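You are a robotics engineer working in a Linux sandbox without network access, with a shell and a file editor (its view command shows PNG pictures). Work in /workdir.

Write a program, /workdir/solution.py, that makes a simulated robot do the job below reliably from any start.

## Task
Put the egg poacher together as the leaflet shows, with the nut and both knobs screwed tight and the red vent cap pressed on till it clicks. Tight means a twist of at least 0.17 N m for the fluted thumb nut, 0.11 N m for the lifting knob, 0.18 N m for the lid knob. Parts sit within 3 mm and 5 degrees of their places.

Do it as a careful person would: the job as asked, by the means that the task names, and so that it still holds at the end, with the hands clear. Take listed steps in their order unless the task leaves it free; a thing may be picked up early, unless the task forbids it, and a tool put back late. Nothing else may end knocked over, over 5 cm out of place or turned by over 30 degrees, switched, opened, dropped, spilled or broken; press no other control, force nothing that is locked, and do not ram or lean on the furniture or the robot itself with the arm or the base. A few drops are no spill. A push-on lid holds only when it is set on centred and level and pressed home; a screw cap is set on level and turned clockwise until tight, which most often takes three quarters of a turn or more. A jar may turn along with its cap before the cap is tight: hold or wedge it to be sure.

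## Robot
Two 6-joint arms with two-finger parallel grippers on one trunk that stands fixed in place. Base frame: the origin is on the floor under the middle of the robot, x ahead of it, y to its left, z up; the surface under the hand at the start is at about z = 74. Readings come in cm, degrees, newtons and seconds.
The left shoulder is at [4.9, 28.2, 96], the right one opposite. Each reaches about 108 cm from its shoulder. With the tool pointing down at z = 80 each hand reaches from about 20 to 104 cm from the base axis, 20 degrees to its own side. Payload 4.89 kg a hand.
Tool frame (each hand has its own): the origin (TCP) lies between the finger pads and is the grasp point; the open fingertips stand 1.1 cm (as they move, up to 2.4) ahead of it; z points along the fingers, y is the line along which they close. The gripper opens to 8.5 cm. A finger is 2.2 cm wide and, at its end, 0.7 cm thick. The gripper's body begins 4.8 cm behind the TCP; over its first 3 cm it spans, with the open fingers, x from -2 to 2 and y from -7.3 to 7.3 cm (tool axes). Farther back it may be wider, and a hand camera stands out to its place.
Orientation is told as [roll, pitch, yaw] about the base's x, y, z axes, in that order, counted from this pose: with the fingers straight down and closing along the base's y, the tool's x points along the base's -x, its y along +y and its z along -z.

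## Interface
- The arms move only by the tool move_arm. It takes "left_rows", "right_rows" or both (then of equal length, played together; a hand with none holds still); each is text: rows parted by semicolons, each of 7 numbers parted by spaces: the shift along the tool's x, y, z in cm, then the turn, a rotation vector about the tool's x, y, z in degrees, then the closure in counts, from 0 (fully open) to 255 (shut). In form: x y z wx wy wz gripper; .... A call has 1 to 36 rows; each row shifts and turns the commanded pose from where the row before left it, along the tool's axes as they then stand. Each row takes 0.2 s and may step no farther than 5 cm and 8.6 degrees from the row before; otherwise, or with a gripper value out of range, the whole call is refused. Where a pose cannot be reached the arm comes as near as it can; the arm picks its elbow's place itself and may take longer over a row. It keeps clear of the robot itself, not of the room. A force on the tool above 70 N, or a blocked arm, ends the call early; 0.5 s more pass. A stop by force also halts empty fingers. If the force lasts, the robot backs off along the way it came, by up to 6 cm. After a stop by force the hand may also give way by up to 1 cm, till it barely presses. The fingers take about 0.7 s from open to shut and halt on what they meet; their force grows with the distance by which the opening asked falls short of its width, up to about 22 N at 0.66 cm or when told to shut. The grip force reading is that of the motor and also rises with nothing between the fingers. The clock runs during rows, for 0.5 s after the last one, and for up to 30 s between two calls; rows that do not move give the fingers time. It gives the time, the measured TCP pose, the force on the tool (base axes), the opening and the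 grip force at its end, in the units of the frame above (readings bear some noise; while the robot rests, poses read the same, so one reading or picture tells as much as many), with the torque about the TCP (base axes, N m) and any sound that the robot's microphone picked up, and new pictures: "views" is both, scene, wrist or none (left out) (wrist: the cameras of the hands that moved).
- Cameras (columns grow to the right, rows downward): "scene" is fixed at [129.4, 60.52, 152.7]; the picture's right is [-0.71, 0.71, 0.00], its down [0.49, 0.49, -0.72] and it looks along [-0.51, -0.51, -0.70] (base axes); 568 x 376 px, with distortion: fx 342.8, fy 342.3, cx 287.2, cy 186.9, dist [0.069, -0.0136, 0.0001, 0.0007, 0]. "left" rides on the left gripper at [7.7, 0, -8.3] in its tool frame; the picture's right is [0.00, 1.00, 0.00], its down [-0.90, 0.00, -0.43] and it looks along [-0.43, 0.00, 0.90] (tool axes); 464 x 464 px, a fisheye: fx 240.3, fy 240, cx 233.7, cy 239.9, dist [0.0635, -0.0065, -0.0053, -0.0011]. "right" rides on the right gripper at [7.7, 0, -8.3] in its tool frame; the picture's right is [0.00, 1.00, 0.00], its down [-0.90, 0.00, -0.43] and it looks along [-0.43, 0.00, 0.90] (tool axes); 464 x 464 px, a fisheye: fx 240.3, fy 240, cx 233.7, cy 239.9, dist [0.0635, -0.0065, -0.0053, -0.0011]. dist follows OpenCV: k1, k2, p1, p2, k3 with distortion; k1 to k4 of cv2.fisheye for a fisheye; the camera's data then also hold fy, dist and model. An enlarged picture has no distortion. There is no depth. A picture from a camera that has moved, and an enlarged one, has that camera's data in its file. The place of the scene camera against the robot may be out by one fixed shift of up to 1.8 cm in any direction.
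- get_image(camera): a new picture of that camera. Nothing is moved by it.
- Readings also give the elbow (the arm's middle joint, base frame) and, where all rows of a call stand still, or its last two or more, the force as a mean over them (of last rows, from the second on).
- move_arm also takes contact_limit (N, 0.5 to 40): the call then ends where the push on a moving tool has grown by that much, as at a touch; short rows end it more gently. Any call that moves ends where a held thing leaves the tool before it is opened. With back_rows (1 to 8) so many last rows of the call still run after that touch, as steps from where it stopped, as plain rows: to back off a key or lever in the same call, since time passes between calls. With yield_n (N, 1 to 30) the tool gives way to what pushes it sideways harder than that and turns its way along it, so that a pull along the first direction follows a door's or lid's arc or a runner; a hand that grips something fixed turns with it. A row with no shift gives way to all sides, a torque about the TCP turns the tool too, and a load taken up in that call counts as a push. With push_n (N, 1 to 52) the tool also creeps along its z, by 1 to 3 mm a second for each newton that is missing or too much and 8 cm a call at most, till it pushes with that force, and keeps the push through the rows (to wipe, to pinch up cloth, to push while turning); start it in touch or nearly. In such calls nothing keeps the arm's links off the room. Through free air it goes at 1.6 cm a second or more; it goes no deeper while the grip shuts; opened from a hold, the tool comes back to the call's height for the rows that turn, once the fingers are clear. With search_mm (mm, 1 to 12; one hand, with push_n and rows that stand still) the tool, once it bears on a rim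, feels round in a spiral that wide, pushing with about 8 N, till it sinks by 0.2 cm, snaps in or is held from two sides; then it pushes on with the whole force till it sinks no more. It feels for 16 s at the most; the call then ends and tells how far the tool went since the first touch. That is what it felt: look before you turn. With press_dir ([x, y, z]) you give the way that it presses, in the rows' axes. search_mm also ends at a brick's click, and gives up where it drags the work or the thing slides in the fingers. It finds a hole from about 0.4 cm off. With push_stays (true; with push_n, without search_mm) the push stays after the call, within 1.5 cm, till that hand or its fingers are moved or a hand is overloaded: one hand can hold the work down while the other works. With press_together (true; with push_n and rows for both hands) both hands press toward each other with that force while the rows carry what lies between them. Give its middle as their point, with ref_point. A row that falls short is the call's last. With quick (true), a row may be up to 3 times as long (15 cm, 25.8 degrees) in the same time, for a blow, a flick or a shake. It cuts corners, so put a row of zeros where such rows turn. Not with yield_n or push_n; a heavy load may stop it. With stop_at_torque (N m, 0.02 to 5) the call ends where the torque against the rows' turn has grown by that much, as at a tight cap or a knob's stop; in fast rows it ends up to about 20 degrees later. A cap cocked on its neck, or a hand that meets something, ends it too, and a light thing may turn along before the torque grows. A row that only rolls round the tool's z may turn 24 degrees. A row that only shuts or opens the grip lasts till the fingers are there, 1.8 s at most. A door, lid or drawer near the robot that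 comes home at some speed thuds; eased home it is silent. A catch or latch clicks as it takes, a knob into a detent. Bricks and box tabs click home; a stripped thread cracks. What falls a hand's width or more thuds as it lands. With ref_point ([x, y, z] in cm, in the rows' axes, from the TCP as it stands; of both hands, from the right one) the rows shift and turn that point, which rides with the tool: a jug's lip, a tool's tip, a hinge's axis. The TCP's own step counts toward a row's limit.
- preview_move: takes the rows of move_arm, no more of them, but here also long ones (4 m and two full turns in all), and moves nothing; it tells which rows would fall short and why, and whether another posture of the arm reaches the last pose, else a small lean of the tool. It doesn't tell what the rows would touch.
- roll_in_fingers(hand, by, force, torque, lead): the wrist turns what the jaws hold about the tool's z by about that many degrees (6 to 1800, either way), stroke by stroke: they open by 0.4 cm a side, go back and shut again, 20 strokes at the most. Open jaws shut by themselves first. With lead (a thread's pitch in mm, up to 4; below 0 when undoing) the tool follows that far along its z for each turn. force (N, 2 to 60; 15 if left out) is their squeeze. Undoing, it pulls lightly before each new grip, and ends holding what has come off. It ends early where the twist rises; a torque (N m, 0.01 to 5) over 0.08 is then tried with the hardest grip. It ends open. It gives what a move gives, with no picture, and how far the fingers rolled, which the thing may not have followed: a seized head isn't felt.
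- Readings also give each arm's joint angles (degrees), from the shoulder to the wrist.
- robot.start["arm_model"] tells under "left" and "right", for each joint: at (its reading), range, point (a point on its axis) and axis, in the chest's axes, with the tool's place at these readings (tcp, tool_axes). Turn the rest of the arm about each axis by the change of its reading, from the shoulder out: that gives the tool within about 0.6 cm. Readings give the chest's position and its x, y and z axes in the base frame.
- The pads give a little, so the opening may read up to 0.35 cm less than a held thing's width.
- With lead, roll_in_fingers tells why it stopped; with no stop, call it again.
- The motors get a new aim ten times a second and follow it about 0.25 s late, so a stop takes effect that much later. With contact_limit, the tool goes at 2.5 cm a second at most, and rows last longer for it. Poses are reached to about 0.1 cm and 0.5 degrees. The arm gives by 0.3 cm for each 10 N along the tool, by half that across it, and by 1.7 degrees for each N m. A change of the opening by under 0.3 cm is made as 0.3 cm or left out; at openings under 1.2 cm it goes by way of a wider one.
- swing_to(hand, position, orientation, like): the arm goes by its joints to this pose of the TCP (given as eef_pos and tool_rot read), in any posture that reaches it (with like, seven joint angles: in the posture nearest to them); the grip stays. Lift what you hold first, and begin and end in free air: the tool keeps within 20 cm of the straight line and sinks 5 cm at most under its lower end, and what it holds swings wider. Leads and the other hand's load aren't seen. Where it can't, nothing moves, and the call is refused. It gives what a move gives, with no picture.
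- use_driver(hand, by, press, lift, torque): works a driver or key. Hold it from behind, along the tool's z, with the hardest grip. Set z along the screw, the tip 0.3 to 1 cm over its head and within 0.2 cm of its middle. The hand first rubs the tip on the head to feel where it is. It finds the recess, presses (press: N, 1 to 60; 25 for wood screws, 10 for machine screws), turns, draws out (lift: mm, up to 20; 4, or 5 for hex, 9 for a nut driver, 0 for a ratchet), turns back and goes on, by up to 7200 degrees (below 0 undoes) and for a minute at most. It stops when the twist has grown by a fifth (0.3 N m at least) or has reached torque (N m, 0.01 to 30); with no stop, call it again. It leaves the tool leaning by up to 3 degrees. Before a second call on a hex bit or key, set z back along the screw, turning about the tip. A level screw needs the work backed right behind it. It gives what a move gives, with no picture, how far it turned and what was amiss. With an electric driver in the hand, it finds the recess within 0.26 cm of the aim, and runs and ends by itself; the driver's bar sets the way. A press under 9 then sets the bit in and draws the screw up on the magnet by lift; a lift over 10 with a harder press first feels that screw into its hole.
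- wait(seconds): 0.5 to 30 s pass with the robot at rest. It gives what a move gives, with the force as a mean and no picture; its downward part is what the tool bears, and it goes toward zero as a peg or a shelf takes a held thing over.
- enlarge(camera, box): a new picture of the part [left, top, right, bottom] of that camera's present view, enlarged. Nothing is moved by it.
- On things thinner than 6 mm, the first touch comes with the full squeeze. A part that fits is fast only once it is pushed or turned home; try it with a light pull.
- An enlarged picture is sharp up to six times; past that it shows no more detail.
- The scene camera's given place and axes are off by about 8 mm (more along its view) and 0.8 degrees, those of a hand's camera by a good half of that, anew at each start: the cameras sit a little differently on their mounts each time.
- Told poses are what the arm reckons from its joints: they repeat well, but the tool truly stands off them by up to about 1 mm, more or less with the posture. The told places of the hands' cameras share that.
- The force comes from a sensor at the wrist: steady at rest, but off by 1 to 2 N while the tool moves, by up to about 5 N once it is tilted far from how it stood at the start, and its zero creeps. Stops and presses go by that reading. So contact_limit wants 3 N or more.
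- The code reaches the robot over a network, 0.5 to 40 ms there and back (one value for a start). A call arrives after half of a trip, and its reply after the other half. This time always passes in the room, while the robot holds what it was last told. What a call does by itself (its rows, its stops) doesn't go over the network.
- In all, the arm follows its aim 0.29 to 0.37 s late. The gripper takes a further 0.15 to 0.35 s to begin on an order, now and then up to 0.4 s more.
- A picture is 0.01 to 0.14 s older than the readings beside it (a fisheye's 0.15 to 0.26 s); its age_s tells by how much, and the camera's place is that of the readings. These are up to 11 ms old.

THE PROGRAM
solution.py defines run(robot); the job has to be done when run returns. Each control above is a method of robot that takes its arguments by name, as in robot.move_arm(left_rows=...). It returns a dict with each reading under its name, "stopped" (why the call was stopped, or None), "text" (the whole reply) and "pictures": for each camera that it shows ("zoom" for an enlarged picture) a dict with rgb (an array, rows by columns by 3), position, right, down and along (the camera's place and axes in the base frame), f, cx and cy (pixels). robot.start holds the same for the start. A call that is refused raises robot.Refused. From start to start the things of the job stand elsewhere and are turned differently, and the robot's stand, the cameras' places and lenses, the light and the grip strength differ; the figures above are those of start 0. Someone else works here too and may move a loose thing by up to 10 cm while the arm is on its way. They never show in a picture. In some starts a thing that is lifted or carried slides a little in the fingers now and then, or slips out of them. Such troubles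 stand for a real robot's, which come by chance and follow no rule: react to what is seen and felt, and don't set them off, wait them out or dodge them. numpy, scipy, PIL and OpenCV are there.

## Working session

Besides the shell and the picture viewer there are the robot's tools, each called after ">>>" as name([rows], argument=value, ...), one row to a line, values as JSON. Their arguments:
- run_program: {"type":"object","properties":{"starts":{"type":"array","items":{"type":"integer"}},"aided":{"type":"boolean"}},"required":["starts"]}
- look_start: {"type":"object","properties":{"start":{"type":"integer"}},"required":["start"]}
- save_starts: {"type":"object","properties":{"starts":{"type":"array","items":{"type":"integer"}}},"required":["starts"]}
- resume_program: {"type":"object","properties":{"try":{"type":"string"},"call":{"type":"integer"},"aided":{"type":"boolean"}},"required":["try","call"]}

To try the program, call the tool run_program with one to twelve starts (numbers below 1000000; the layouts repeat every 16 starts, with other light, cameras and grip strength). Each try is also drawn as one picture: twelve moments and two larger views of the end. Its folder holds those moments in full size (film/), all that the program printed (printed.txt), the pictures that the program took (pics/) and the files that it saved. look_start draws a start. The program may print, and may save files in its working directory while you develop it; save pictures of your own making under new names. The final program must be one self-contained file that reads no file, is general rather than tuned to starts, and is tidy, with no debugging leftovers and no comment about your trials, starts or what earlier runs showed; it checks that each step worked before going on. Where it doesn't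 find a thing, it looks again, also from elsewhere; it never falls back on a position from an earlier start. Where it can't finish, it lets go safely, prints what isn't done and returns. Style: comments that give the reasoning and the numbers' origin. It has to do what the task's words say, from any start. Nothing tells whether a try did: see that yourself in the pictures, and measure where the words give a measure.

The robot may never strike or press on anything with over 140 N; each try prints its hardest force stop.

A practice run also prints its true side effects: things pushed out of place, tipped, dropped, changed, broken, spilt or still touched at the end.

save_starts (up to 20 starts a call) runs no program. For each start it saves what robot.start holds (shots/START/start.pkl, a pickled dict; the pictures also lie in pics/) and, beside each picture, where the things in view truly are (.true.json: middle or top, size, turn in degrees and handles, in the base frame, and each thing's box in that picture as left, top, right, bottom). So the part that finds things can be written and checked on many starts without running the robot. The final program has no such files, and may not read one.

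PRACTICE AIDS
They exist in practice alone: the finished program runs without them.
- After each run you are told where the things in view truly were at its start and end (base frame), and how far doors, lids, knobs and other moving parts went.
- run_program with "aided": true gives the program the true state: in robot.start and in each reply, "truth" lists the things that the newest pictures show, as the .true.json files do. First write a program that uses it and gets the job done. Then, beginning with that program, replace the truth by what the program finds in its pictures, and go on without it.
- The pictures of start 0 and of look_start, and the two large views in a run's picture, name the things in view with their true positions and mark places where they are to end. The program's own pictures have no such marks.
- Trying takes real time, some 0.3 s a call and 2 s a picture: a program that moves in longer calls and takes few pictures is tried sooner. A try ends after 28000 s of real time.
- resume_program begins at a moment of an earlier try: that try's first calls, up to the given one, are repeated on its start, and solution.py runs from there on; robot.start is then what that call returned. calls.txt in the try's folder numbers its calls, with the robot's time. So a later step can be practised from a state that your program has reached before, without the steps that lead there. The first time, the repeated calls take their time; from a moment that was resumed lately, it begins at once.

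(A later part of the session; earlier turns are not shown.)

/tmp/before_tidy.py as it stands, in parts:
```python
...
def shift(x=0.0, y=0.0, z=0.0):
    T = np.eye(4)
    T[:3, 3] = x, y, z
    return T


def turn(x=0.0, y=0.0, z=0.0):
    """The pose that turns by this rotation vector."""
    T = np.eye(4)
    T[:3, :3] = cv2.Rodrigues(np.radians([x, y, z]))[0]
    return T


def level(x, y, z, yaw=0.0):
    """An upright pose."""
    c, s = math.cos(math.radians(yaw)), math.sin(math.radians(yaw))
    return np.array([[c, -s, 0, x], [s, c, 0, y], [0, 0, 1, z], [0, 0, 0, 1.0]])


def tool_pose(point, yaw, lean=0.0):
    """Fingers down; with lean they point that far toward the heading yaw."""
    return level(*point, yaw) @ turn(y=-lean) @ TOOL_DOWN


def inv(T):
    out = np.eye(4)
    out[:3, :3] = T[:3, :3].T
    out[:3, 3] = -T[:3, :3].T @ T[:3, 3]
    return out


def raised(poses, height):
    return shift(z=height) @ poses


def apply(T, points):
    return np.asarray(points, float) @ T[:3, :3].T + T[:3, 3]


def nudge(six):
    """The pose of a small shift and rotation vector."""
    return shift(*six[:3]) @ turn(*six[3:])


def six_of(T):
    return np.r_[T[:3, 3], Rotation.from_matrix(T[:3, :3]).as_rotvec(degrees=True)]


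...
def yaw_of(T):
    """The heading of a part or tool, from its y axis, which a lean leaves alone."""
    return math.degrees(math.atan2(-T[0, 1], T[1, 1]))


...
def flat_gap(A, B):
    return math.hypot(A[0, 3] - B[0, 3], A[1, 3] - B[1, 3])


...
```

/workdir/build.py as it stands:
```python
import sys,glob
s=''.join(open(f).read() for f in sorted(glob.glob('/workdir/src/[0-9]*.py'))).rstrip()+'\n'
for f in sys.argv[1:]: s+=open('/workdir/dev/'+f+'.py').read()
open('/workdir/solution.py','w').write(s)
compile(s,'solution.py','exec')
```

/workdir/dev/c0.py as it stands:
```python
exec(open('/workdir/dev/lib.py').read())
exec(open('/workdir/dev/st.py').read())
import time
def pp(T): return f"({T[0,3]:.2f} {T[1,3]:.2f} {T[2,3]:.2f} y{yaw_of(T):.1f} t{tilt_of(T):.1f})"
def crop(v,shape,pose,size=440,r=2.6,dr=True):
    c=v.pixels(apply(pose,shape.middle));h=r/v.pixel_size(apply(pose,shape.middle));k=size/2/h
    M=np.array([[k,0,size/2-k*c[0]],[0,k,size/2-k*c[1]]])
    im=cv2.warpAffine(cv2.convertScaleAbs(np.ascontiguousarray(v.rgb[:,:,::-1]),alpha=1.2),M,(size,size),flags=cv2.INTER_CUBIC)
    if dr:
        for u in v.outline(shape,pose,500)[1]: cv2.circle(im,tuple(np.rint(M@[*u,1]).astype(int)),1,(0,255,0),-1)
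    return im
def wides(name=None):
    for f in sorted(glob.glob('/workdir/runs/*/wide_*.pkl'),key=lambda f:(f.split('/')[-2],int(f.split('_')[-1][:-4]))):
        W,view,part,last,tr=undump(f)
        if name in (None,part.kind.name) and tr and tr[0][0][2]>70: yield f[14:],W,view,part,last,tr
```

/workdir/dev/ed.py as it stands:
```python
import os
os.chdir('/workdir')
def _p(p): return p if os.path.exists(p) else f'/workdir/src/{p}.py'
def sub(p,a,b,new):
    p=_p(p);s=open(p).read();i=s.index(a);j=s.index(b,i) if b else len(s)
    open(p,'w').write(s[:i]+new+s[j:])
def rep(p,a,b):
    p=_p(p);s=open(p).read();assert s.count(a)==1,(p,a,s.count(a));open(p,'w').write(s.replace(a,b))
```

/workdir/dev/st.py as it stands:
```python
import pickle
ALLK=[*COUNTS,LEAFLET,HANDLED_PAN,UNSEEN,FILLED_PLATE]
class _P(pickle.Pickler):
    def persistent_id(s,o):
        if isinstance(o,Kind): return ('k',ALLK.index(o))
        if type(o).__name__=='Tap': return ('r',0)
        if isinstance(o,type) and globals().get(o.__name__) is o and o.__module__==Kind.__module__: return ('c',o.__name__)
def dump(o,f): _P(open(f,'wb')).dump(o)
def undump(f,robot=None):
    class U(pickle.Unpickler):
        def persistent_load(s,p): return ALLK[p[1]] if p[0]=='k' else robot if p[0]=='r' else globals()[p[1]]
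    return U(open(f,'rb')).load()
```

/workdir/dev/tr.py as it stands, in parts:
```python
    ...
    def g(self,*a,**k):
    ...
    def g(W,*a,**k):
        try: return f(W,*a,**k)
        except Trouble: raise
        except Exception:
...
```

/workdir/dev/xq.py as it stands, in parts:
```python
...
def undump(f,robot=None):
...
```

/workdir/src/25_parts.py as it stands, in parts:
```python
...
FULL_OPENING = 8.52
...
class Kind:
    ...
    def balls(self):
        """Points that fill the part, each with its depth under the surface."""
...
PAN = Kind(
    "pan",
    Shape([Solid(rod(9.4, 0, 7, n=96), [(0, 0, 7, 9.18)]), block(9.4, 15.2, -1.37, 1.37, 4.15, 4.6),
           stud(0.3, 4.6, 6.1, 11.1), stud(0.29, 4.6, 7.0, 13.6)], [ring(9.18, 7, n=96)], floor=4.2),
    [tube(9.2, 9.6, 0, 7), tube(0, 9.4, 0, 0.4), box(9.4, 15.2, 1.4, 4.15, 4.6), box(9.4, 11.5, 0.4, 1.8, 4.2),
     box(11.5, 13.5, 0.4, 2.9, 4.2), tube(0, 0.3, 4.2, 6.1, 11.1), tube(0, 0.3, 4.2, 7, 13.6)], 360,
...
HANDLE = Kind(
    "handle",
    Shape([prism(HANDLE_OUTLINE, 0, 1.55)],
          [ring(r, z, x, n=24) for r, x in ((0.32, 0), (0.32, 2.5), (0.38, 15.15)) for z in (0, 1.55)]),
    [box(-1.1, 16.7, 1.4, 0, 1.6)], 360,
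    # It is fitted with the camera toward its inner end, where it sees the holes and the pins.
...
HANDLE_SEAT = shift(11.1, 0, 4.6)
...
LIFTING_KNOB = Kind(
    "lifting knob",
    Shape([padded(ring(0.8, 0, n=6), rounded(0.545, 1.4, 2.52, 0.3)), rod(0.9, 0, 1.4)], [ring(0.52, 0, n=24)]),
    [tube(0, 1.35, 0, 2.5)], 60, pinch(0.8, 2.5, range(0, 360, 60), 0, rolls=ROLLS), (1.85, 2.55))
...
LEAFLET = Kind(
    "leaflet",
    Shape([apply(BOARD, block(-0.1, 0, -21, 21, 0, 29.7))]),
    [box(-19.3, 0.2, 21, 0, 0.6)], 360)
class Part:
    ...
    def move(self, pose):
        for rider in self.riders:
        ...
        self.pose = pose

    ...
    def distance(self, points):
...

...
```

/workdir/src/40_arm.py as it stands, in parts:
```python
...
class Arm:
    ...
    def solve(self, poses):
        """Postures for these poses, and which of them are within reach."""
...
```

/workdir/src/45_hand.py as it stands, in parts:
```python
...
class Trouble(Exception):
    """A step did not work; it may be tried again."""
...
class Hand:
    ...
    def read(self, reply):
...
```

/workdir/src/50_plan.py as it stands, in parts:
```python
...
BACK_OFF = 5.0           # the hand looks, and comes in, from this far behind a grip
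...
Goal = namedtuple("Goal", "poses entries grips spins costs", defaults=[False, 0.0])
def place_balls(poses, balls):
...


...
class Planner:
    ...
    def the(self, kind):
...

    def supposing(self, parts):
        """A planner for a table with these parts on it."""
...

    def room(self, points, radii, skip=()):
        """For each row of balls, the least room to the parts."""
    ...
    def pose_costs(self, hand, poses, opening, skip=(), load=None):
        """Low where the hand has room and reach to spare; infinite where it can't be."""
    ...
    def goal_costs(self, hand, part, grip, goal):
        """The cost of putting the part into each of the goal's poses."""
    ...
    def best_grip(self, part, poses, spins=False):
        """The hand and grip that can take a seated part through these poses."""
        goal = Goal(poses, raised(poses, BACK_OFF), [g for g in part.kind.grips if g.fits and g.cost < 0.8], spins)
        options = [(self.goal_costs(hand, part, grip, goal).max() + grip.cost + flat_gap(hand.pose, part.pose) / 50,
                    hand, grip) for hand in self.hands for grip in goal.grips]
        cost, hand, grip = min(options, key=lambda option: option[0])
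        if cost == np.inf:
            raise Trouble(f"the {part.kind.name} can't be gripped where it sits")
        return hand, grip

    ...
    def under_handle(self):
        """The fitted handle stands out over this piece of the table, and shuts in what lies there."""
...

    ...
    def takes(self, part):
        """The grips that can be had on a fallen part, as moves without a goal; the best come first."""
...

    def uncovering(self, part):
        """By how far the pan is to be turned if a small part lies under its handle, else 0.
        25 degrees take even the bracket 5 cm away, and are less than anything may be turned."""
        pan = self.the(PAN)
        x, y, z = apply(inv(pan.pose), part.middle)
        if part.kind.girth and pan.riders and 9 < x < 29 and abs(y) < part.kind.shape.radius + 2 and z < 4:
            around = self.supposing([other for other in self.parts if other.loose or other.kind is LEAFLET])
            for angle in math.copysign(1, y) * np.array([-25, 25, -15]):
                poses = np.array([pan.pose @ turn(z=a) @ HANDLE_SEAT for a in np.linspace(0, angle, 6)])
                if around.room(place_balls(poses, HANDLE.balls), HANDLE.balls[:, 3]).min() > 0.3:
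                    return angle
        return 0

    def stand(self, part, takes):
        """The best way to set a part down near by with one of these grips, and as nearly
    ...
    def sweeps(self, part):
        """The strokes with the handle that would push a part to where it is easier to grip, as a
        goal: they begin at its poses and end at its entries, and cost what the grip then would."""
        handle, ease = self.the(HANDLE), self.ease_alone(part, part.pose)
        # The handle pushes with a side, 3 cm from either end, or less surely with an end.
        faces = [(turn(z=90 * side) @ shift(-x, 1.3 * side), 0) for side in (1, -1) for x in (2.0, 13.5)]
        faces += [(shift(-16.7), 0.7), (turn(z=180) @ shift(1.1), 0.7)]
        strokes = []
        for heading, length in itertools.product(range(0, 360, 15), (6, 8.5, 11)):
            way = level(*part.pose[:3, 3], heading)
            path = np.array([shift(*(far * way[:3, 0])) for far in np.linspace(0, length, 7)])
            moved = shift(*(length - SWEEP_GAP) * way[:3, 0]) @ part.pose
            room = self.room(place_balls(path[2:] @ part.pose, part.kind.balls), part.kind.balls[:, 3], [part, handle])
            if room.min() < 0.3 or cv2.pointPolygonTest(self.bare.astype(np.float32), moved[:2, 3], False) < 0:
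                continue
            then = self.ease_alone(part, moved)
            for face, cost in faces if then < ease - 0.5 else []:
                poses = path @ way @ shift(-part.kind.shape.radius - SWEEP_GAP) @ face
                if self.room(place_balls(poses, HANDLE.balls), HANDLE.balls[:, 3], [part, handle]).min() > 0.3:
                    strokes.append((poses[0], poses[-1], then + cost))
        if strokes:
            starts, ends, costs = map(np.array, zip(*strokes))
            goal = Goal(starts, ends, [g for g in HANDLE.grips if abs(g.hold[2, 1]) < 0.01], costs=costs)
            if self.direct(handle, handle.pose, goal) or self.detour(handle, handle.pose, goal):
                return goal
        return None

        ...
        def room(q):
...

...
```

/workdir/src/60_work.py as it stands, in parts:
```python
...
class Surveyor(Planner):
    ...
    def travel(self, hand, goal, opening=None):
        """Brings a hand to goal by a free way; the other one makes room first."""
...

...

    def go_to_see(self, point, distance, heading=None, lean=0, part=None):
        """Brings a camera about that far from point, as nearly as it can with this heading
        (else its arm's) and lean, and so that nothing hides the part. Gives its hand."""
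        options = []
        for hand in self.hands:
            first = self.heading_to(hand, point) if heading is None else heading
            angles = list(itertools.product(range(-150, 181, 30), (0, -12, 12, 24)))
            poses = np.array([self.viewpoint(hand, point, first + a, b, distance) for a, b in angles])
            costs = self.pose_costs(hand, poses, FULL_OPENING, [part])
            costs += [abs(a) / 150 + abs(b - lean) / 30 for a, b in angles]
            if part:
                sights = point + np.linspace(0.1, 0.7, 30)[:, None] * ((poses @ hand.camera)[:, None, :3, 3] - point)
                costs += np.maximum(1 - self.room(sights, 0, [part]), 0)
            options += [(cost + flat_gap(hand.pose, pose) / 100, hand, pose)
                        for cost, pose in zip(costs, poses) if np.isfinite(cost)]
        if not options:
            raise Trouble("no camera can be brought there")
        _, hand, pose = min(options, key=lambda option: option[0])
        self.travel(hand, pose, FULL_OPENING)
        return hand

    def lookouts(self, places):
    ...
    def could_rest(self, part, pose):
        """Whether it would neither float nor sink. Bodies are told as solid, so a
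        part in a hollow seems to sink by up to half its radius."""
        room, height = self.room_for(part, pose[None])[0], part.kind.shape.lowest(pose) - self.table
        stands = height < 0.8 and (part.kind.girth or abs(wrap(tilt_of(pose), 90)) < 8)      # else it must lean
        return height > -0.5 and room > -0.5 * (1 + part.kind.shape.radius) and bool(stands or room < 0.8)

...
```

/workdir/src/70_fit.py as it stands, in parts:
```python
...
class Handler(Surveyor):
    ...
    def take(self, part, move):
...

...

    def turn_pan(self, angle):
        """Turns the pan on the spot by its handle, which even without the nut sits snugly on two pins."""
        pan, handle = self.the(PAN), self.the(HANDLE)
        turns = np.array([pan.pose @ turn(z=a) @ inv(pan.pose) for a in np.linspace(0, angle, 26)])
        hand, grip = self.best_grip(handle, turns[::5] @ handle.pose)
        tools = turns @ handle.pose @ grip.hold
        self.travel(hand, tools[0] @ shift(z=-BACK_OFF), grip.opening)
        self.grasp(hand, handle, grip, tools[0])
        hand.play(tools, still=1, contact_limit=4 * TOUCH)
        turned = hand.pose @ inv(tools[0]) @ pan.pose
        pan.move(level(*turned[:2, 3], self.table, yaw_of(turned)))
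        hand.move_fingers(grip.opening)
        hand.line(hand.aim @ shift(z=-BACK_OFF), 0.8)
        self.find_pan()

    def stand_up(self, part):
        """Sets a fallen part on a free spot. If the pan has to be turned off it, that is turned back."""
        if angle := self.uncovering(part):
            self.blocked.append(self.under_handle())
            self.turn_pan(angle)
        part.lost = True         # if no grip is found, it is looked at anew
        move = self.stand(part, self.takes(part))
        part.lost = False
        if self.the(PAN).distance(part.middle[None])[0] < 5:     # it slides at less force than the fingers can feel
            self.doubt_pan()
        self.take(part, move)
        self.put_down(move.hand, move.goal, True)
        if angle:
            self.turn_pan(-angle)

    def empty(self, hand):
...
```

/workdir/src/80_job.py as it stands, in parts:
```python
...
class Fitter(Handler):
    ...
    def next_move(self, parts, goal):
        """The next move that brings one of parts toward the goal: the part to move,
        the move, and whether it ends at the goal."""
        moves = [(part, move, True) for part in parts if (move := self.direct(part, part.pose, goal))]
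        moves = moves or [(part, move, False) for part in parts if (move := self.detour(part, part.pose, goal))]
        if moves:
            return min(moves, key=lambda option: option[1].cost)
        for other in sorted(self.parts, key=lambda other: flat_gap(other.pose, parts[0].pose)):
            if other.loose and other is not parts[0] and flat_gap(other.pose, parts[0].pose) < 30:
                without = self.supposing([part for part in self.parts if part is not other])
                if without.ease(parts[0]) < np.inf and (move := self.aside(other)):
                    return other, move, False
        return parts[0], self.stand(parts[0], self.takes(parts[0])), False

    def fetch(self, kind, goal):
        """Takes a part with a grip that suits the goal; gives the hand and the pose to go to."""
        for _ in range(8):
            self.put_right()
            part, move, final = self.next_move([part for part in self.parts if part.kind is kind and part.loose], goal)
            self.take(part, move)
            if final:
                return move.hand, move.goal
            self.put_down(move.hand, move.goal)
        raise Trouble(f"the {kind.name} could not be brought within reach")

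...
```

```bash
cd /workdir; cat dev/tr.py | cut -c1-260; cat dev/resume.txt
```

```text
# tracing of the real program (dev only)
def wrapm(cls,name,before=None,after=None):
    f=getattr(cls,name)
    def g(self,*a,**k):
        if before: say(before(self,*a,**k))
        t0=time.time()
        try: r=f(self,*a,**k)
        except Trouble as e:
            if not getattr(e,'said',0): say('TROUBLE in',name,':',e);e.said=1
            raise
        if after: say(after(self,r,*a,**k),f'({time.time()-t0:.0f}s)')
        return r
    setattr(cls,name,g)
_locate=locate
def locate(kind,views,pose,span,sweep=0.0,sigma=UPRIGHT):
    p,sh=_locate(kind,views,pose,span,sweep,sigma)
    who=sys._getframe(1).f_code.co_name
    if who=='measure': who=sys._getframe(2).f_code.co_name
    if who not in('identify','survey'):
        say('see',who,kind.name,pp(p),'moved',p6(inv(pose)@p),f'share {sh:.2f}')
        for i,v in enumerate(views): overlay(v,[(kind.shape,p)],f'{who}{i} {kind.name} {sh:.2f}')
    return p,sh
wrapm(Fitter,'survey',after=lambda W,r:f'SURVEY table {W.table:.2f} '+'; '.join(p.kind.name+pp(p.pose) for p in W.parts)+' mounts '+' '.join(p6(h.mount) for h in W.hands))
wrapm(Fitter,'scan',after=lambda W,r,*a:'scan '+' '.join(f'{f.part.kind.name}{pp(f.part.pose)}{f.merit:.2f}' for f in r))
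wrapm(Fitter,'take',lambda W,p,m:f'TAKE {p.kind.name} {pp(p.pose)} {m.hand.name} lean {180-tilt_of(p.pose@m.grip.hold):.0f} cost {m.grip.cost:.1f} width {m.grip.width} fits {m.grip.fits}',lambda W,r,p,m:'hold vs grip '+p6(inv(m.grip.hold)@m.hand.hold)+' bias '
wrapm(Fitter,'inspect',after=lambda W,r,p:f'INSPECT {p.kind.name} {p6(inv(p.base.pose@p.seat)@p.pose)} -> {r}');wrapm(Fitter,'adjust',lambda W,h,s:'ADJUST');wrapm(Fitter,'find_pan',lambda W:'FIND PAN')
wrapm(Fitter,'see_hold',after=lambda W,r,h:f'slid {r:.2f} hold vs grip '+p6(inv(h.grip.hold)@h.hold))
wrapm(Fitter,'put_down',lambda W,h,p,*a:f'PUT {h.part.kind.name} {pp(p)} {h.name} lean {180-tilt_of(p@h.hold):.0f}')
wrapm(Fitter,'lower',after=lambda W,r,h,*a:f'LOWERED {h.part.kind.name} left {r:.2f} push {h.push if h.tare is not None else 0:.1f}')
wrapm(Fitter,'screw',lambda W,h,*a:'SCREW')
wrapm(Fitter,'tighten',lambda W,h,t,z,p:f"TIGHTEN zero {z}",lambda W,r,*a:f'TIGHT {r}')
wrapm(Fitter,'find_again',lambda W,p:f'FIND {p.kind.name}',lambda W,r,p:f'FOUND {pp(p.pose)}')
wrapm(Fitter,'fetch');wrapm(Fitter,'insert');wrapm(Fitter,'press_cap',lambda *a:'PRESS',lambda W,r,c:f'PRESSED {c.fast}');wrapm(Fitter,'finish');wrapm(Fitter,'put_right')
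wrapm(Fitter,'clues',after=lambda W,r,*a:'CLUES '+' '.join(f'{x.middle.round(1)}{x.span}:{x.score:.2f}' for x in r))
wrapm(Fitter,'hint',after=lambda W,r,*a:f'hint {pp(r.pose)} {r.merit:.2f}')
wrapm(Fitter,'examine',lambda W,p,h:'EXAMINE '+pp(h.pose),lambda W,r,p,*a:f'EXAMINED {r} {pp(p.pose)} fallen {p.fallen}')
wrapm(Fitter,'sweeps',lambda W,p:f'SWEEPS {p.kind.name} {pp(p.pose)}',lambda W,r,p:f'strokes {r and len(r.poses)}')
wrapm(Fitter,'stand',after=lambda W,r,p,t:f'STAND {len(t)} takes, cost {r.cost:.1f} {pp(r.goal)}')
wrapm(Fitter,'find_stud',after=lambda W,r,h,s,*a:f'STUD {(r-s)[:2,3].round(2)}');wrapm(Fitter,'unscrew',lambda *a:'UNSCREW');wrapm(Fitter,'install');wrapm(Fitter,'clear_hands',lambda W:'CLEAR')
_ev=evidence
def evidence(shape,views,pose):
    r=_ev(shape,views,pose);say(f'    ev {pp(pose)} {r[0]:.0f} {r[1]:.2f}');return r
_do=Fitter.install
def do_step(W,step):
    say('STEP',sum(p.base is not None for p in W.parts),step.kind.name,'call',TAP.n,'t',TAP.t)
    return _do(W,step)
Fitter.install=do_step
_pr=Fitter.put_right
def put_right(W):
    if sys._getframe(2).f_code.co_name=='assemble' or any(p.lost for p in W.parts): dump(W,f'state_{TAP.n}.pkl')
    return _pr(W)
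Fitter.put_right=put_right
_run=run
def run(robot):
    global TAP
    TAP=robot=Tap(robot)
    if 'arm_model' not in robot.start or robot.start['t']>0:
        f=open('/workdir/dev/resume.txt').read().split()[0];TAP.n=int(f.split('_')[-1][:-4])
        W=undump('/workdir/runs/'+f,robot)
        try: W.assemble();print('assembled')
        except Trouble as e: print('Stopped',e)
        W.clear_hands()
    else: _run(robot)
wrapm(Fitter,'wring',lambda *a:'WRING')
import traceback
_ft=Fitter.finish
def _guard(name):
    f=getattr(Fitter,name)
    def g(W,*a,**k):
        try: return f(W,*a,**k)
        except Trouble: raise
        except Exception:
            say('FAULT',traceback.format_exc());print('FAULT',traceback.format_exc());raise
    setattr(Fitter,name,g)
for n in ('finish','install','put_right','survey'): _guard(n)
wrapm(Fitter,'start_thread',after=lambda W,r,h,t:f'STARTED {r}')
wrapm(Fitter,'turn_pan',lambda W,a:f'TURN PAN {a}',lambda W,r,a:f'pan now {pp(W.the(PAN).pose)}')
064_start116/state_524.pkl
```

```bash
cd /workdir; cat > /tmp/p1.py <<'EOF'
exec(open('/workdir/dev/ed.py').read())
rep('50_plan','''    def uncovering(self, part):
        """By how far the pan is to be turned if a small part lies under its handle, else 0.
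        25 degrees take even the bracket 5 cm away, and are less than anything may be turned."""
        pan = self.the(PAN)
        x, y, z = apply(inv(pan.pose), part.middle)
        if part.kind.girth and pan.riders and 9 < x < 29 and abs(y) < part.kind.shape.radius + 2 and z < 4:
            around = self.supposing([other for other in self.parts if other.loose or other.kind is LEAFLET])
            for angle in math.copysign(1, y) * np.array([-25, 25, -15]):
                poses = np.array([pan.pose @ turn(z=a) @ HANDLE_SEAT for a in np.linspace(0, angle, 6)])
                if around.room(place_balls(poses, HANDLE.balls), HANDLE.balls[:, 3]).min() > 0.3:
                    return angle
        return 0
''','''    def around_pan(self):
        """A planner for the things that stay where they are when the pan is moved."""
        return self.supposing([other for other in self.parts if other.loose or other.kind is LEAFLET])

    def clear_of(self, kind, poses, skip=()):
        return self.room(place_balls(poses, kind.balls), kind.balls[:, 3], skip).min() > 0.3

    def uncovering(self, part):
        """By how far the pan is to be turned if a small part lies under its handle, else 0.
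        25 degrees take even the bracket 5 cm away, and are less than anything may be turned."""
        pan = self.the(PAN)
        x, y, z = apply(inv(pan.pose), part.middle)
        if part.kind.girth and pan.riders and 9 < x < 29 and abs(y) < part.kind.shape.radius + 2 and z < 4:
            for angle in math.copysign(1, y) * np.array([-25, 25, -15]):
                poses = np.array([pan.pose @ turn(z=a) for a in np.linspace(0, angle, 6)])
                if self.around_pan().clear_of(HANDLE, poses @ HANDLE_SEAT):
                    return angle
        return 0

    def making_way(self, part):
        """The move of the pan, in its own frame, that lets a hand at a part beside it; None if none is
        needed or helps. The pan follows the hand best when it slides along its handle."""
        if angle := self.uncovering(part):
            return turn(z=angle)
        pan, around = self.the(PAN), self.around_pan()
        x, y, z = apply(inv(pan.pose), part.middle)
        if pan.riders and 9.6 < math.hypot(x, y) < 35 and z < 4 and not self.takes(part):
            for far, heading in itertools.product((4, 8), (0, 180, 45, -45, 135, -135, 90, -90)):
                step = far * turn(z=heading)[:2, 0]
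                poses = np.array([pan.pose @ shift(*step * k) for k in (0.3, 0.65, 1)])
                if around.clear_of(PAN, poses, [part]) and around.clear_of(HANDLE, poses @ HANDLE_SEAT):
                    moved = [Part(other.kind, poses[-1] @ inv(pan.pose) @ other.pose)
                             for other in self.parts if other not in around.parts]
                    if self.supposing(around.parts + moved).takes(part):
                        return shift(*step)
        return None
''')
rep('50_plan','''            room = self.room(place_balls(path[2:] @ part.pose, part.kind.balls), part.kind.balls[:, 3], [part, handle])
            if room.min() < 0.3 or cv2.pointPolygonTest(self.bare.astype(np.float32), moved[:2, 3], False) < 0:
                continue
''','''            if (not self.clear_of(part.kind, path[2:] @ part.pose, [part, handle])
                    or cv2.pointPolygonTest(self.bare.astype(np.float32), moved[:2, 3], False) < 0):
                continue
''')
rep('50_plan','''                if self.room(place_balls(poses, HANDLE.balls), HANDLE.balls[:, 3], [part, handle]).min() > 0.3:
''','''                if self.clear_of(HANDLE, poses, [part, handle]):
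''')
rep('70_fit','''    def turn_pan(self, angle):
        """Turns the pan on the spot by its handle, which even without the nut sits snugly on two pins."""
        pan, handle = self.the(PAN), self.the(HANDLE)
        turns = np.array([pan.pose @ turn(z=a) @ inv(pan.pose) for a in np.linspace(0, angle, 26)])
        hand, grip = self.best_grip(handle, turns[::5] @ handle.pose)
        tools = turns @ handle.pose @ grip.hold
''','''    def move_pan(self, move):
        """Turns or slides the pan by its handle, which even without the nut sits snugly on two pins."""
        pan, handle = self.the(PAN), self.the(HANDLE)
        poses = np.array([pan.pose @ nudge(k * six_of(move)) @ HANDLE_SEAT for k in np.linspace(0, 1, 26)])
        hand, grip = self.best_grip(handle, poses[::5])
        tools = poses @ inv(poses[0]) @ handle.pose @ grip.hold
''')
rep('70_fit','''        turned = hand.pose @ inv(tools[0]) @ pan.pose
        pan.move(level(*turned[:2, 3], self.table, yaw_of(turned)))
''','''        moved = hand.pose @ inv(tools[0]) @ pan.pose
        pan.move(level(*moved[:2, 3], self.table, yaw_of(moved)))
''')
rep('70_fit','''        """Sets a fallen part on a free spot. If the pan has to be turned off it, that is turned back."""
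        if angle := self.uncovering(part):
            self.blocked.append(self.under_handle())
            self.turn_pan(angle)
''','''        """Sets a fallen or awkward part on a free spot. If the pan has to make way, it is put back."""
        away = self.making_way(part)
        if away is not None:
            self.blocked += [self.under_handle(), apply(self.the(PAN).pose, PAN.shape.corners)]
            self.move_pan(away)
''')
rep('70_fit','''        if angle:
            self.turn_pan(-angle)
''','''        if away is not None:
            self.move_pan(inv(away))
''')
rep('80_job','''        """The next move that brings one of parts toward the goal: the part to move,
        the move, and whether it ends at the goal."""''','''        """The next move that brings one of parts toward the goal: the part to move,
        the move (None if there is no plain one), and whether it ends at the goal."""''')
rep('80_job','''        return parts[0], self.stand(parts[0], self.takes(parts[0])), False
''','''        return parts[0], None, False
''')
rep('80_job','''            self.take(part, move)
            if final:
                return move.hand, move.goal
''','''            if not move:
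                self.stand_up(part)
                continue
            self.take(part, move)
            if final:
                return move.hand, move.goal
''')
rep('60_work','''    def go_to_see(self, point, distance, heading=None, lean=0, part=None):
        """Brings a camera about that far from point, as nearly as it can with this heading
        (else its arm's) and lean, and so that nothing hides the part. Gives its hand."""
        options = []
''','''    def viewpoints(self, point, distance, heading, lean, part):
        """The poses from which a hand sees point from that far, each with its cost and hand. The
        best come nearest to this heading (else their arm's) and lean, with nothing hiding the part."""
        options = []
''')
rep('60_work','''        if not options:
            raise Trouble("no camera can be brought there")
        _, hand, pose = min(options, key=lambda option: option[0])
        self.travel(hand, pose, FULL_OPENING)
        return hand
''','''        return options

    def go_to_see(self, point, distance, heading=None, lean=0, part=None):
        """Brings a camera that far from point, or at the edge of the reach a little farther. Gives its hand."""
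        for farther in (0, 6, 12):
            if options := self.viewpoints(point, distance + farther, heading, lean, part):
                _, hand, pose = min(options, key=lambda option: option[0])
                self.travel(hand, pose, FULL_OPENING)
                return hand
        raise Trouble("no camera can be brought there")
''')
rep('60_work','''        """Whether it would neither float nor sink. Bodies are told as solid, so a
        part in a hollow seems to sink by up to half its radius."""
''','''        """Whether it would neither float nor sink, nor be one of its like that is known to stand
        there. Bodies are told as solid, so a part in a hollow seems to sink by up to half its radius."""
        if any(other.kind is part.kind and other is not part and not other.astray
               and math.dist(other.middle, apply(pose, part.kind.shape.middle)) < 2 for other in self.parts):
            return False
''')
EOF
python3 /tmp/p1.py; sed -i "s/^wrapm(Fitter,'turn_pan'.*/wrapm(Fitter,'move_pan',lambda W,a:f'MOVE PAN {p6(a)} from {pp(W.the(PAN).pose)}',lambda W,r,a:f'pan now {pp(W.the(PAN).pose)}')/" dev/tr.py
cat > dev/h2.py <<'EOF'
exec(open('/workdir/dev/c0.py').read())
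W=undump('/workdir/runs/068_start160/state_384.pkl')
k=W.the(LIFTING_KNOB)
t=time.time();print(W.making_way(k),time.time()-t)
EOF
python3 dev/h2.py; python3 build.py hook st tr; echo 068_start160/state_384.pkl > dev/resume.txt; grep -n "" runs/068_start160/calls.txt | tail -8
```

```text
[[ 1.          0.          0.         -2.82842712]
 [ 0.          1.          0.          2.82842712]
 [ 0.          0.          1.          0.        ]
 [ 0.          0.          0.          1.        ]] 1.896819829940796
378:378 827.7 s move_arm
379:379 830.0 s move_arm
380:380 833.1 s move_arm
381:381 833.2 s enlarge
382:382 833.2 s enlarge
383:383 833.5 s enlarge
384:384 833.8 s enlarge
385:385 851.5 s move_arm
```

>>> resume_program(try="068_start160", call=384)

```text
start 160: the program ran to its end; ended at 869 s after 1 calls; force stops 0; side effects: none; picture: runs/069_start160/film.png
truly, at the start (base frame, cm): poacher pan middle [79.6, 0.1, 77.5], turned 95.0 degrees; pan handle middle [99.6, 29.5, 74.8], turned 104.0 degrees; three-armed trivet middle [54.4, 38.7, 76.9], turned -8.0 degrees; cup plate middle [54.9, -39.3, 74.9], turned -82.0 degrees; poaching cup middle [63.6, -4.1, 76.4], turned -2.0 degrees; poaching cup middle [82.0, 24.0, 76.4], turned -59.0 degrees; poaching cup middle [75.7, 37.6, 76.4], turned 1.0 degrees; poaching cup middle [91.2, 49.1, 76.4], turned -158.0 degrees; poacher lid middle [97.4, -27.1, 77.4], turned -101.0 degrees; finger guard middle [68.6, -19.4, 74.6], turned -118.0 degrees; fluted thumb nut middle [73.6, 17.3, 75.2], turned 156.0 degrees; lifting knob middle [100.4, 10.5, 75.2], turned -27.0 degrees; lid knob middle [81.4, -26.5, 75.5], turned -168.0 degrees; vent cap middle [71.9, 24.3, 74.8], turned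 58.0 degrees; leaflet middle [49.1, -1.0, 87.3], turned 90.0 degrees
truly, at the end (base frame, cm): poacher pan middle [88.2, -2.0, 77.5], turned 97.0 degrees; pan handle middle [86.3, 13.9, 79.4], turned 97.0 degrees; three-armed trivet middle [89.3, -2.9, 77.4], turned -23.0 degrees; cup plate middle [88.6, -4.7, 78.6], turned -84.0 degrees; poaching cup middle [63.6, -4.1, 76.4], turned -2.0 degrees; poaching cup middle [75.4, 9.0, 76.4], turned -58.0 degrees; poaching cup middle [75.7, 37.6, 76.4], turned 1.0 degrees; poaching cup middle [91.2, 49.1, 76.4], turned -158.0 degrees; poacher lid middle [97.4, -27.1, 77.4], turned -101.0 degrees; finger guard middle [68.6, -19.4, 74.6], turned -118.0 degrees; fluted thumb nut middle [87.0, 8.7, 81.4], turned 140.0 degrees; lifting knob middle [94.9, 5.2, 75.2], turned -31.0 degrees; lid knob middle [81.4, -26.5, 75.5], turned -168.0 degrees; vent cap middle [71.9, 24.3, 74.8], turned 58.0 degrees
Trying again, since the handle can't be gripped where it sits.
Trying again, since the handle can't be gripped where it sits.
Trying again, since the handle can't be gripped where it sits.
Trying again, since the handle can't be gripped where it sits.
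Trying again, since the handle can't be gripped where it sits.
Trying again, since the handle can't be gripped where it sits.
Trying again, since the handle can't be gripped where it sits.
Trying again, since the handle can't be gripped where it sits.
Trying again, since the handle can't be gripped where it sits.
Trying again, since the handle can't be gripped where it sits.
Trying again, since the handle can't be gripped where it sits.
Trying again, since the handle can't be gripped where it sits.
Trying again, since the handle can't be gripped where it sits.
Trying again, since the handle can't be gripped where it sits.
Stopped the lifting knob could not be fitted
```

```bash
cd /workdir; cat > /tmp/p2.py <<'EOF'
exec(open('/workdir/dev/ed.py').read())
rep('50_plan','''        goal = Goal(poses, raised(poses, BACK_OFF), [g for g in part.kind.grips if g.fits and g.cost < 0.8], spins)
        options = [(self.goal_costs(hand, part, grip, goal).max() + grip.cost + flat_gap(hand.pose, part.pose) / 50,
                    hand, grip) for hand in self.hands for grip in goal.grips]
''','''        grips = [grip for grip in part.kind.grips if grip.fits and grip.cost < 0.8]
        # The handle takes the pan along, so that is in the way at the first pose only.
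        legs = [(self, poses[:1]), (self.around_pan(), poses)] if part.kind is HANDLE else [(self, poses)]
        legs = [(planner, Goal(leg, raised(leg, BACK_OFF), grips, spins)) for planner, leg in legs]
        options = [(max(planner.goal_costs(hand, part, grip, goal).max() for planner, goal in legs)
                    + grip.cost + flat_gap(hand.pose, part.pose) / 50, hand, grip)
                   for hand in self.hands for grip in grips]
''')
EOF
python3 /tmp/p2.py; python3 build.py hook st tr
```

```text
(no output)
```

>>> resume_program(try="068_start160", call=384)

```text
start 160: the program ran to its end; ended at 3552 s after 1391 calls; force stops 0; side effects: none; picture: runs/070_start160/film.png
truly, at the start (base frame, cm): poacher pan middle [79.6, 0.1, 77.5], turned 95.0 degrees; pan handle middle [99.6, 29.5, 74.8], turned 104.0 degrees; three-armed trivet middle [54.4, 38.7, 76.9], turned -8.0 degrees; cup plate middle [54.9, -39.3, 74.9], turned -82.0 degrees; poaching cup middle [63.6, -4.1, 76.4], turned -2.0 degrees; poaching cup middle [82.0, 24.0, 76.4], turned -59.0 degrees; poaching cup middle [75.7, 37.6, 76.4], turned 1.0 degrees; poaching cup middle [91.2, 49.1, 76.4], turned -158.0 degrees; poacher lid middle [97.4, -27.1, 77.4], turned -101.0 degrees; finger guard middle [68.6, -19.4, 74.6], turned -118.0 degrees; fluted thumb nut middle [73.6, 17.3, 75.2], turned 156.0 degrees; lifting knob middle [100.4, 10.5, 75.2], turned -27.0 degrees; lid knob middle [81.4, -26.5, 75.5], turned -168.0 degrees; vent cap middle [71.9, 24.3, 74.8], turned 58.0 degrees; leaflet middle [49.1, -1.0, 87.3], turned 90.0 degrees
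truly, at the end (base frame, cm): poacher pan middle [88.7, -1.8, 77.5], turned 99.0 degrees; pan handle middle [86.2, 14.1, 79.4], turned 99.0 degrees; three-armed trivet middle [89.8, -2.8, 77.4], turned -22.0 degrees; cup plate middle [89.2, -4.6, 78.6], turned -82.0 degrees; poaching cup middle [63.6, -4.1, 76.4], turned -2.0 degrees; poaching cup middle [75.4, 9.0, 76.4], turned -58.0 degrees; poaching cup middle [75.7, 37.6, 76.4], turned 1.0 degrees; poaching cup middle [91.2, 49.1, 76.4], turned -158.0 degrees; poacher lid middle [97.4, -27.1, 77.4], turned -101.0 degrees; finger guard middle [69.4, -18.2, 74.6], turned -101.0 degrees; fluted thumb nut middle [87.0, 8.9, 81.4], turned 143.0 degrees; lifting knob middle [75.4, -11.9, 75.2], turned -7.0 degrees; lid knob middle [81.4, -26.5, 75.5], turned -168.0 degrees; vent cap middle [71.9, 24.3, 74.8], turned 58.0 degrees
Trying again, since the right arm was stopped: the arm touched something.
Trying again, since the right arm was stopped: the arm touched something.
Trying again, since the lifting knob could not be brought within reach.
Trying again, since the finger guard has slipped out of the fingers.
Trying again, since the lifting knob could not be brought within reach.
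Trying again, since the lifting knob could not be brought within reach.
Trying again, since the lifting knob could not be brought within reach.
Trying again, since the finger guard has slipped out of the fingers.
Trying again, since the finger guard is not where it was.
Trying again, since the lifting knob could not be brought within reach.
Trying again, since the lifting knob could not be brought within reach.
Trying again, since the lifting knob could not be brought within reach.
Trying again, since the lifting knob could not be brought within reach.
Trying again, since the lifting knob could not be brought within reach.
Stopped the lifting knob could not be fitted
```

```bash
cd /workdir; grep -v "^  #\|^    ev\|^hint\|^CLUES\|see settled" runs/070_start160/log.txt | cut -c1-170 | head -90; grep "leant\|touched" runs/070_start160/log.txt | cut -c1-500 | head -5
```

```text
STEP 4 lifting knob call 384 t 0
MOVE PAN [-2.83 2.83 0.00 0.00 0.00 0.00] from (88.63 -4.85 73.99 y96.7 t0.0)
FIND PAN
see find_pan pan (86.69 -7.71 73.99 y99.1 t0.0) moved [0.07 0.31 0.00 0.00 0.00 -0.65] share 0.93
see find_pan pan (87.00 -7.67 73.99 y99.7 t0.0) moved [-0.00 -0.31 0.00 0.00 0.00 0.59] share 0.86
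pan now (87.00 -7.67 73.99 y99.7 t0.0) (42s)
STAND 198 takes, cost 3.1 (81.56 29.83 73.99 y59.6 t0.0) (2s)
TAKE lifting knob (95.07 5.21 73.99 y-0.4 t0.0) left lean 30 cost 0.6 width 2.55 fits False
see seize lifting knob (95.05 5.12 73.99 y-0.4 t0.0) moved [-0.03 -0.09 0.00 0.00 0.00 0.02] share 0.97
see seize lifting knob (95.09 5.14 73.99 y-0.1 t0.0) moved [0.05 0.02 0.00 0.00 0.00 0.33] share 0.89
hold vs grip [-0.05 -0.01 0.01 0.12 0.10 0.39] bias [0.02 -0.03 -0.01 -0.29 -0.14 0.03] share 0.89 (9s)
PUT lifting knob (81.56 29.83 73.99 y59.6 t0.0) left lean 30
slid 0.05 hold vs grip [-0.02 -0.01 0.05 0.12 0.08 0.40] (0s)
LOWERED lifting knob left 0.03 push 1.4 (5s)
MOVE PAN [2.83 -2.83 0.00 0.00 0.00 0.00] from (87.00 -7.67 73.99 y99.7 t0.0)
FIND PAN
see find_pan pan (88.89 -4.58 73.99 y98.9 t0.0) moved [-0.18 0.23 0.00 0.00 0.00 57.64] share 0.93
see find_pan pan (89.25 -4.57 73.99 y99.5 t0.0) moved [-0.05 -0.36 0.00 0.00 0.00 0.58] share 0.87
pan now (89.25 -4.57 73.99 y99.5 t0.0) (34s)
FIND lifting knob
EXAMINE (81.59 29.79 74.08 y-0.7 t3.4)
see examine lifting knob (81.50 29.74 73.99 y-2.4 t0.0) moved [-0.00 -0.01 0.00 0.00 0.00 -0.45] share 0.82
EXAMINED 0.9813856043054772 (81.50 29.74 73.99 y-2.4 t0.0) fallen False (23s)
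FOUND (81.50 29.74 73.99 y-2.4 t0.0) (27s)
TAKE lifting knob (81.50 29.74 73.99 y-2.4 t0.0) left lean 0 cost 0.0 width 2.5 fits True
see seize lifting knob (81.54 29.77 73.99 y-0.9 t0.0) moved [0.04 0.04 0.00 0.00 0.00 1.55] share 0.95
see seize lifting knob (81.52 29.83 73.99 y-1.2 t0.0) moved [-0.02 0.05 0.00 0.00 0.00 -0.34] share 0.99
hold vs grip [-0.04 -0.01 0.03 0.00 0.00 -0.40] bias [0.00 0.00 -0.01 -0.00 0.18 0.00] share 1.00 (15s)
PUT lifting knob (66.56 11.83 73.99 y-2.4 t0.0) left lean 0
slid 0.09 hold vs grip [-0.05 -0.00 0.12 0.00 0.54 -0.36] (1s)
LOWERED lifting knob left 0.08 push 1.2 (5s)
see put_down lifting knob (66.56 11.81 73.99 y-2.6 t0.0) moved [-0.00 -0.00 0.00 0.00 0.00 0.05] share 0.93
TAKE lifting knob (66.56 11.81 73.99 y-2.6 t0.0) right lean 0 cost 0.0 width 2.5 fits True
see seize lifting knob (66.56 11.76 73.99 y-3.3 t0.0) moved [-0.00 -0.05 0.00 0.00 0.00 -0.70] share 0.99
see seize lifting knob (66.67 11.69 73.99 y-2.8 t0.0) moved [0.11 -0.06 0.00 0.00 0.00 0.54] share 0.98
hold vs grip [-0.04 0.10 -0.01 0.20 -0.10 0.31] bias [0.01 0.02 -0.03 0.02 -0.01 0.01] share 0.98 (13s)
TROUBLE in insert : the right arm was stopped: the arm touched something
STAND 1 takes, cost 0.8 (75.56 -12.17 73.99 y-38.5 t0.0) (0s)
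PUT lifting knob (75.56 -12.17 73.99 y-38.5 t0.0) right lean 0
TROUBLE in put_down : the right arm was stopped: the arm touched something
STAND 1 takes, cost 0.0 (75.56 -12.17 73.99 y-38.5 t0.0) (0s)
PUT lifting knob (75.56 -12.17 73.99 y-38.5 t0.0) right lean 0
slid 0.37 hold vs grip [0.30 0.10 0.13 0.20 -0.02 0.27] (1s)
LOWERED lifting knob left 0.05 push 1.0 (5s)
FIND lifting knob
EXAMINE (75.57 -11.92 73.93 y22.7 t0.3)
see examine lifting knob (75.51 -11.93 73.99 y22.0 t0.0) moved [0.00 0.00 0.00 0.00 0.00 -0.21] share 0.90
EXAMINED 0.9482672728037321 (75.51 -11.93 73.99 y22.0 t0.0) fallen False (20s)
FOUND (75.51 -11.93 73.99 y22.0 t0.0) (23s)
STEP 4 lifting knob call 475 t 1070.9
TAKE finger guard (68.63 -19.48 73.99 y-0.1 t0.0) left lean 0 cost 0.0 width 2.2 fits True
see seize finger guard (68.66 -19.48 73.99 y-0.1 t0.0) moved [0.03 -0.01 0.00 0.00 0.00 0.00] share 0.84
see seize finger guard (68.68 -19.45 73.99 y-0.1 t0.0) moved [0.02 0.04 0.00 0.00 0.00 0.00] share 0.92
hold vs grip [0.01 -0.03 0.03 -0.10 0.10 -0.21] bias [-0.02 0.01 0.05 -0.03 -0.06 0.00] share 0.94 (19s)
PUT finger guard (69.56 -18.17 73.99 y-0.1 t0.0) left lean 0
slid 0.01 hold vs grip [0.00 -0.04 0.02 -0.10 0.10 -0.22] (1s)
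LOWERED finger guard left 0.00 push 1.1 (6s)
see put_down finger guard (69.55 -18.23 73.99 y-0.1 t0.0) moved [-0.00 0.01 0.00 0.00 0.00 0.00] share 0.86
TAKE finger guard (69.55 -18.23 73.99 y-0.1 t0.0) left lean 0 cost 0.0 width 2.2 fits True
see seize finger guard (69.55 -18.26 73.99 y-0.1 t0.0) moved [0.01 -0.02 0.00 0.00 0.00 0.00] share 0.86
see seize finger guard (69.62 -18.19 73.99 y-0.1 t0.0) moved [0.06 0.07 0.00 0.00 0.00 0.00] share 0.92
hold vs grip [0.06 -0.03 0.02 -0.10 -0.20 0.08] bias [-0.01 0.01 0.03 -0.02 -0.04 -0.00] share 0.93 (10s)
PUT finger guard (69.56 -18.17 73.99 y-0.1 t0.0) left lean 0
slid 0.04 hold vs grip [0.02 -0.04 0.02 -0.10 -0.16 0.08] (0s)
LOWERED finger guard left 0.00 push 1.1 (8s)
see put_down finger guard (69.59 -18.14 73.99 y-0.1 t0.0) moved [0.02 -0.01 0.00 0.00 0.00 0.00] share 0.84
TAKE finger guard (69.59 -18.14 73.99 y-0.1 t0.0) left lean 0 cost 0.0 width 2.2 fits True
see seize finger guard (69.59 -18.14 73.99 y-0.1 t0.0) moved [0.00 -0.00 0.00 0.00 0.00 0.00] share 0.84
see seize finger guard (69.59 -18.14 73.99 y-0.1 t0.0) moved [0.00 0.01 0.00 0.00 0.00 0.00] share 0.92
hold vs grip [-0.03 -0.06 0.01 -0.10 0.30 0.08] bias [-0.02 0.01 0.04 -0.03 -0.06 0.00] share 0.92 (11s)
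PUT finger guard (69.56 -18.17 73.99 y-0.1 t0.0) left lean 0
slid 0.03 hold vs grip [-0.02 -0.06 -0.01 -0.10 0.26 0.08] (0s)
LOWERED finger guard left 0.01 push 0.2 (7s)
see put_down finger guard (69.61 -18.23 73.99 y-0.1 t0.0) moved [-0.04 -0.04 0.00 0.00 0.00 0.00] share 0.85
TAKE finger guard (69.61 -18.23 73.99 y-0.1 t0.0) left lean 0 cost 0.0 width 2.2 fits True
see seize finger guard (69.58 -18.23 73.99 y-0.1 t0.0) moved [-0.03 -0.00 0.00 0.00 0.00 0.00] share 0.85
see seize finger guard (69.64 -18.22 73.99 y-0.1 t0.0) moved [0.07 0.01 0.00 0.00 0.00 0.00] share 0.96
hold vs grip [0.03 -0.04 0.02 -0.10 -0.10 0.08] bias [-0.01 0.01 0.03 -0.03 -0.06 -0.00] share 0.95 (10s)
PUT finger guard (69.56 -18.17 73.99 y-0.1 t0.0) left lean 0
slid 0.02 hold vs grip [0.01 -0.04 0.03 -0.10 -0.10 0.08] (0s)
LOWERED finger guard left 0.02 push 0.9 (6s)
see put_down finger guard (69.52 -18.16 73.99 y-0.1 t0.0) moved [-0.02 -0.00 0.00 0.00 0.00 0.00] share 0.84
TAKE finger guard (69.52 -18.16 73.99 y-0.1 t0.0) left lean 0 cost 0.0 width 2.2 fits True
see seize finger guard (69.52 -18.18 73.99 y-0.1 t0.0) moved [-0.00 -0.01 0.00 0.00 0.00 0.00] share 0.85
see seize finger guard (69.56 -18.12 73.99 y-0.1 t0.0) moved [0.04 0.06 0.00 0.00 0.00 0.00] share 0.92
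hold vs grip [0.01 -0.02 0.07 0.40 -0.10 0.08] bias [-0.02 0.01 0.05 -0.04 -0.06 0.00] share 0.94 (9s)
PUT finger guard (69.56 -18.17 73.99 y-0.1 t0.0) left lean 0
slid 0.02 hold vs grip [0.02 -0.02 0.06 0.40 -0.12 0.08] (0s)
LOWERED finger guard left -0.01 push 1.5 (6s)
see put_down finger guard (69.58 -18.17 73.99 y-0.1 t0.0) moved [-0.01 -0.00 0.00 0.00 0.00 0.00] share 0.79
  #457 t1031.0 move_arm20  r p[88.8 -4.7 86.79] r[-0.2 -0.1 21.2] F[0.3 0.0 -0.3] T[0.01 0.04 0.04] op2.55 the right upper arm leant on something, up to 8 N
TROUBLE in insert : the right arm was stopped: the arm touched something
  #458 t1034.9 move_arm14  r p[75.48 -12.0 82.12] r[-0.2 0.0 21.2] F[0.3 -0.2 0.3] T[0.01 0.04 0.03] op2.52 the right upper arm leant on something, up to 11 N
TROUBLE in put_down : the right arm was stopped: the arm touched something
```

```bash
cd /workdir; grep "^  #45[4-9]\|^  #460" runs/070_start160/log.txt | cut -c1-260; cat > dev/h3.py <<'EOF'
exec(open('/workdir/dev/c0.py').read())
W=undump('/workdir/runs/068_start160/state_384.pkl')
h=W.hands[1];L=W.the(LEAFLET)
print(pp(L.pose),h.arm.shoulder,h.arm.spare)
for p,y in (((88.8,-4.7,86.79),21.2),((88.8,-4.7,82),21.2),((75.48,-12,82.12),21.2),((66.6,11.7,80),21.2),((75,5,86),21.2),((82,0,87),21.2)):
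    T=tool_pose(p,y);q,ok=h.arm.solve(T[None]);b,r=h.arm.balls(q)
    d=L.distance(b[0])-r;k=d.argmin()
    print(p,ok,np.degrees(q[0]).round(1),'room',d.min().round(2),k,b[0,k].round(1),r[k],'cost',W.pose_costs(h,T[None],4.0))
EOF
python3 dev/h3.py; ls runs/070_start160/*.pkl | head -5; ls runs/070_start160/film
```

```text
  #454 t1024.1 move_arm5  r p[66.6 11.78 77.2] r[-0.2 -0.1 56.9] F[0.9 0.0 0.9] T[-0.02 0.09 0.02] op2.55 
  #455 t1024.1 enlarge {'camera': 'right', 'box': [162, 217, 308, 363]}  
  #456 t1026.3 move_arm7  r p[66.58 11.77 82.12] r[-0.1 -0.1 56.9] F[0.4 0.3 -1.0] T[-0.06 0.06 0.0] op2.55 
  #457 t1031.0 move_arm20  r p[88.8 -4.7 86.79] r[-0.2 -0.1 21.2] F[0.3 0.0 -0.3] T[0.01 0.04 0.04] op2.55 the right upper arm leant on something, up to 8 N
  #458 t1034.9 move_arm14  r p[75.48 -12.0 82.12] r[-0.2 0.0 21.2] F[0.3 -0.2 0.3] T[0.01 0.04 0.03] op2.52 the right upper arm leant on something, up to 11 N
  #459 t1036.5 move_arm3  r p[75.57 -12.06 82.22] r[-0.2 0.0 21.2] F[0.3 -0.1 -0.1] T[0.01 0.04 0.01] op2.52 
  #460 t1036.5 enlarge {'camera': 'right', 'box': [160, 217, 306, 363]}  
(59.00 -1.40 73.99 y-0.0 t0.0) [  5.9716 -42.0012  95.99  ] 0.0
(88.8, -4.7, 86.79) [ True] [15.8 73.6 12.  -0.   0.   5.4] room -0.62 18 [ 39.7 -22.1 107.2] 8.55 cost [inf]
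(88.8, -4.7, 82) [ True] [15.8 73.3 19.7 -0.   0.   5.4] room -0.42 18 [ 39.7 -22.1 107.3] 8.55 cost [inf]
(75.48, -12, 82.12) [ True] [13.1 45.7 73.9 -0.   0.   8.1] room 13.42 31 [ 53.5 -29.9 115.1] 5.4818181818181815 cost [0.02012848]
(66.6, 11.7, 80) [ True] [ 32.   54.1  61.1  -0.    0.  -10.8] room 7.75 42 [ 56.7   5.5 104.2] 5.0 cost [0.02701789]
(75, 5, 86) [ True] [25.  54.6 50.8 -0.   0.  -3.8] room 11.39 29 [ 49.4 -20.6 116.8] 5.754545454545454 cost [0.00953792]
(82, 0, 87) [ True] [20.  60.6 37.7 -0.   0.   1.2] room 8.92 18 [ 34.9 -20.8 115.4] 8.55 cost [0.00289667]
runs/070_start160/state_1037.pkl
runs/070_start160/state_1135.pkl
runs/070_start160/state_1157.pkl
runs/070_start160/state_1293.pkl
runs/070_start160/state_1413.pkl
00_834s.png
01_979s.png
02_1089s.png
03_1282s.png
04_1426s.png
05_1673s.png
06_1857s.png
07_2172s.png
08_2418s.png
09_2824s.png
10_3132s.png
11_3552s.png
```

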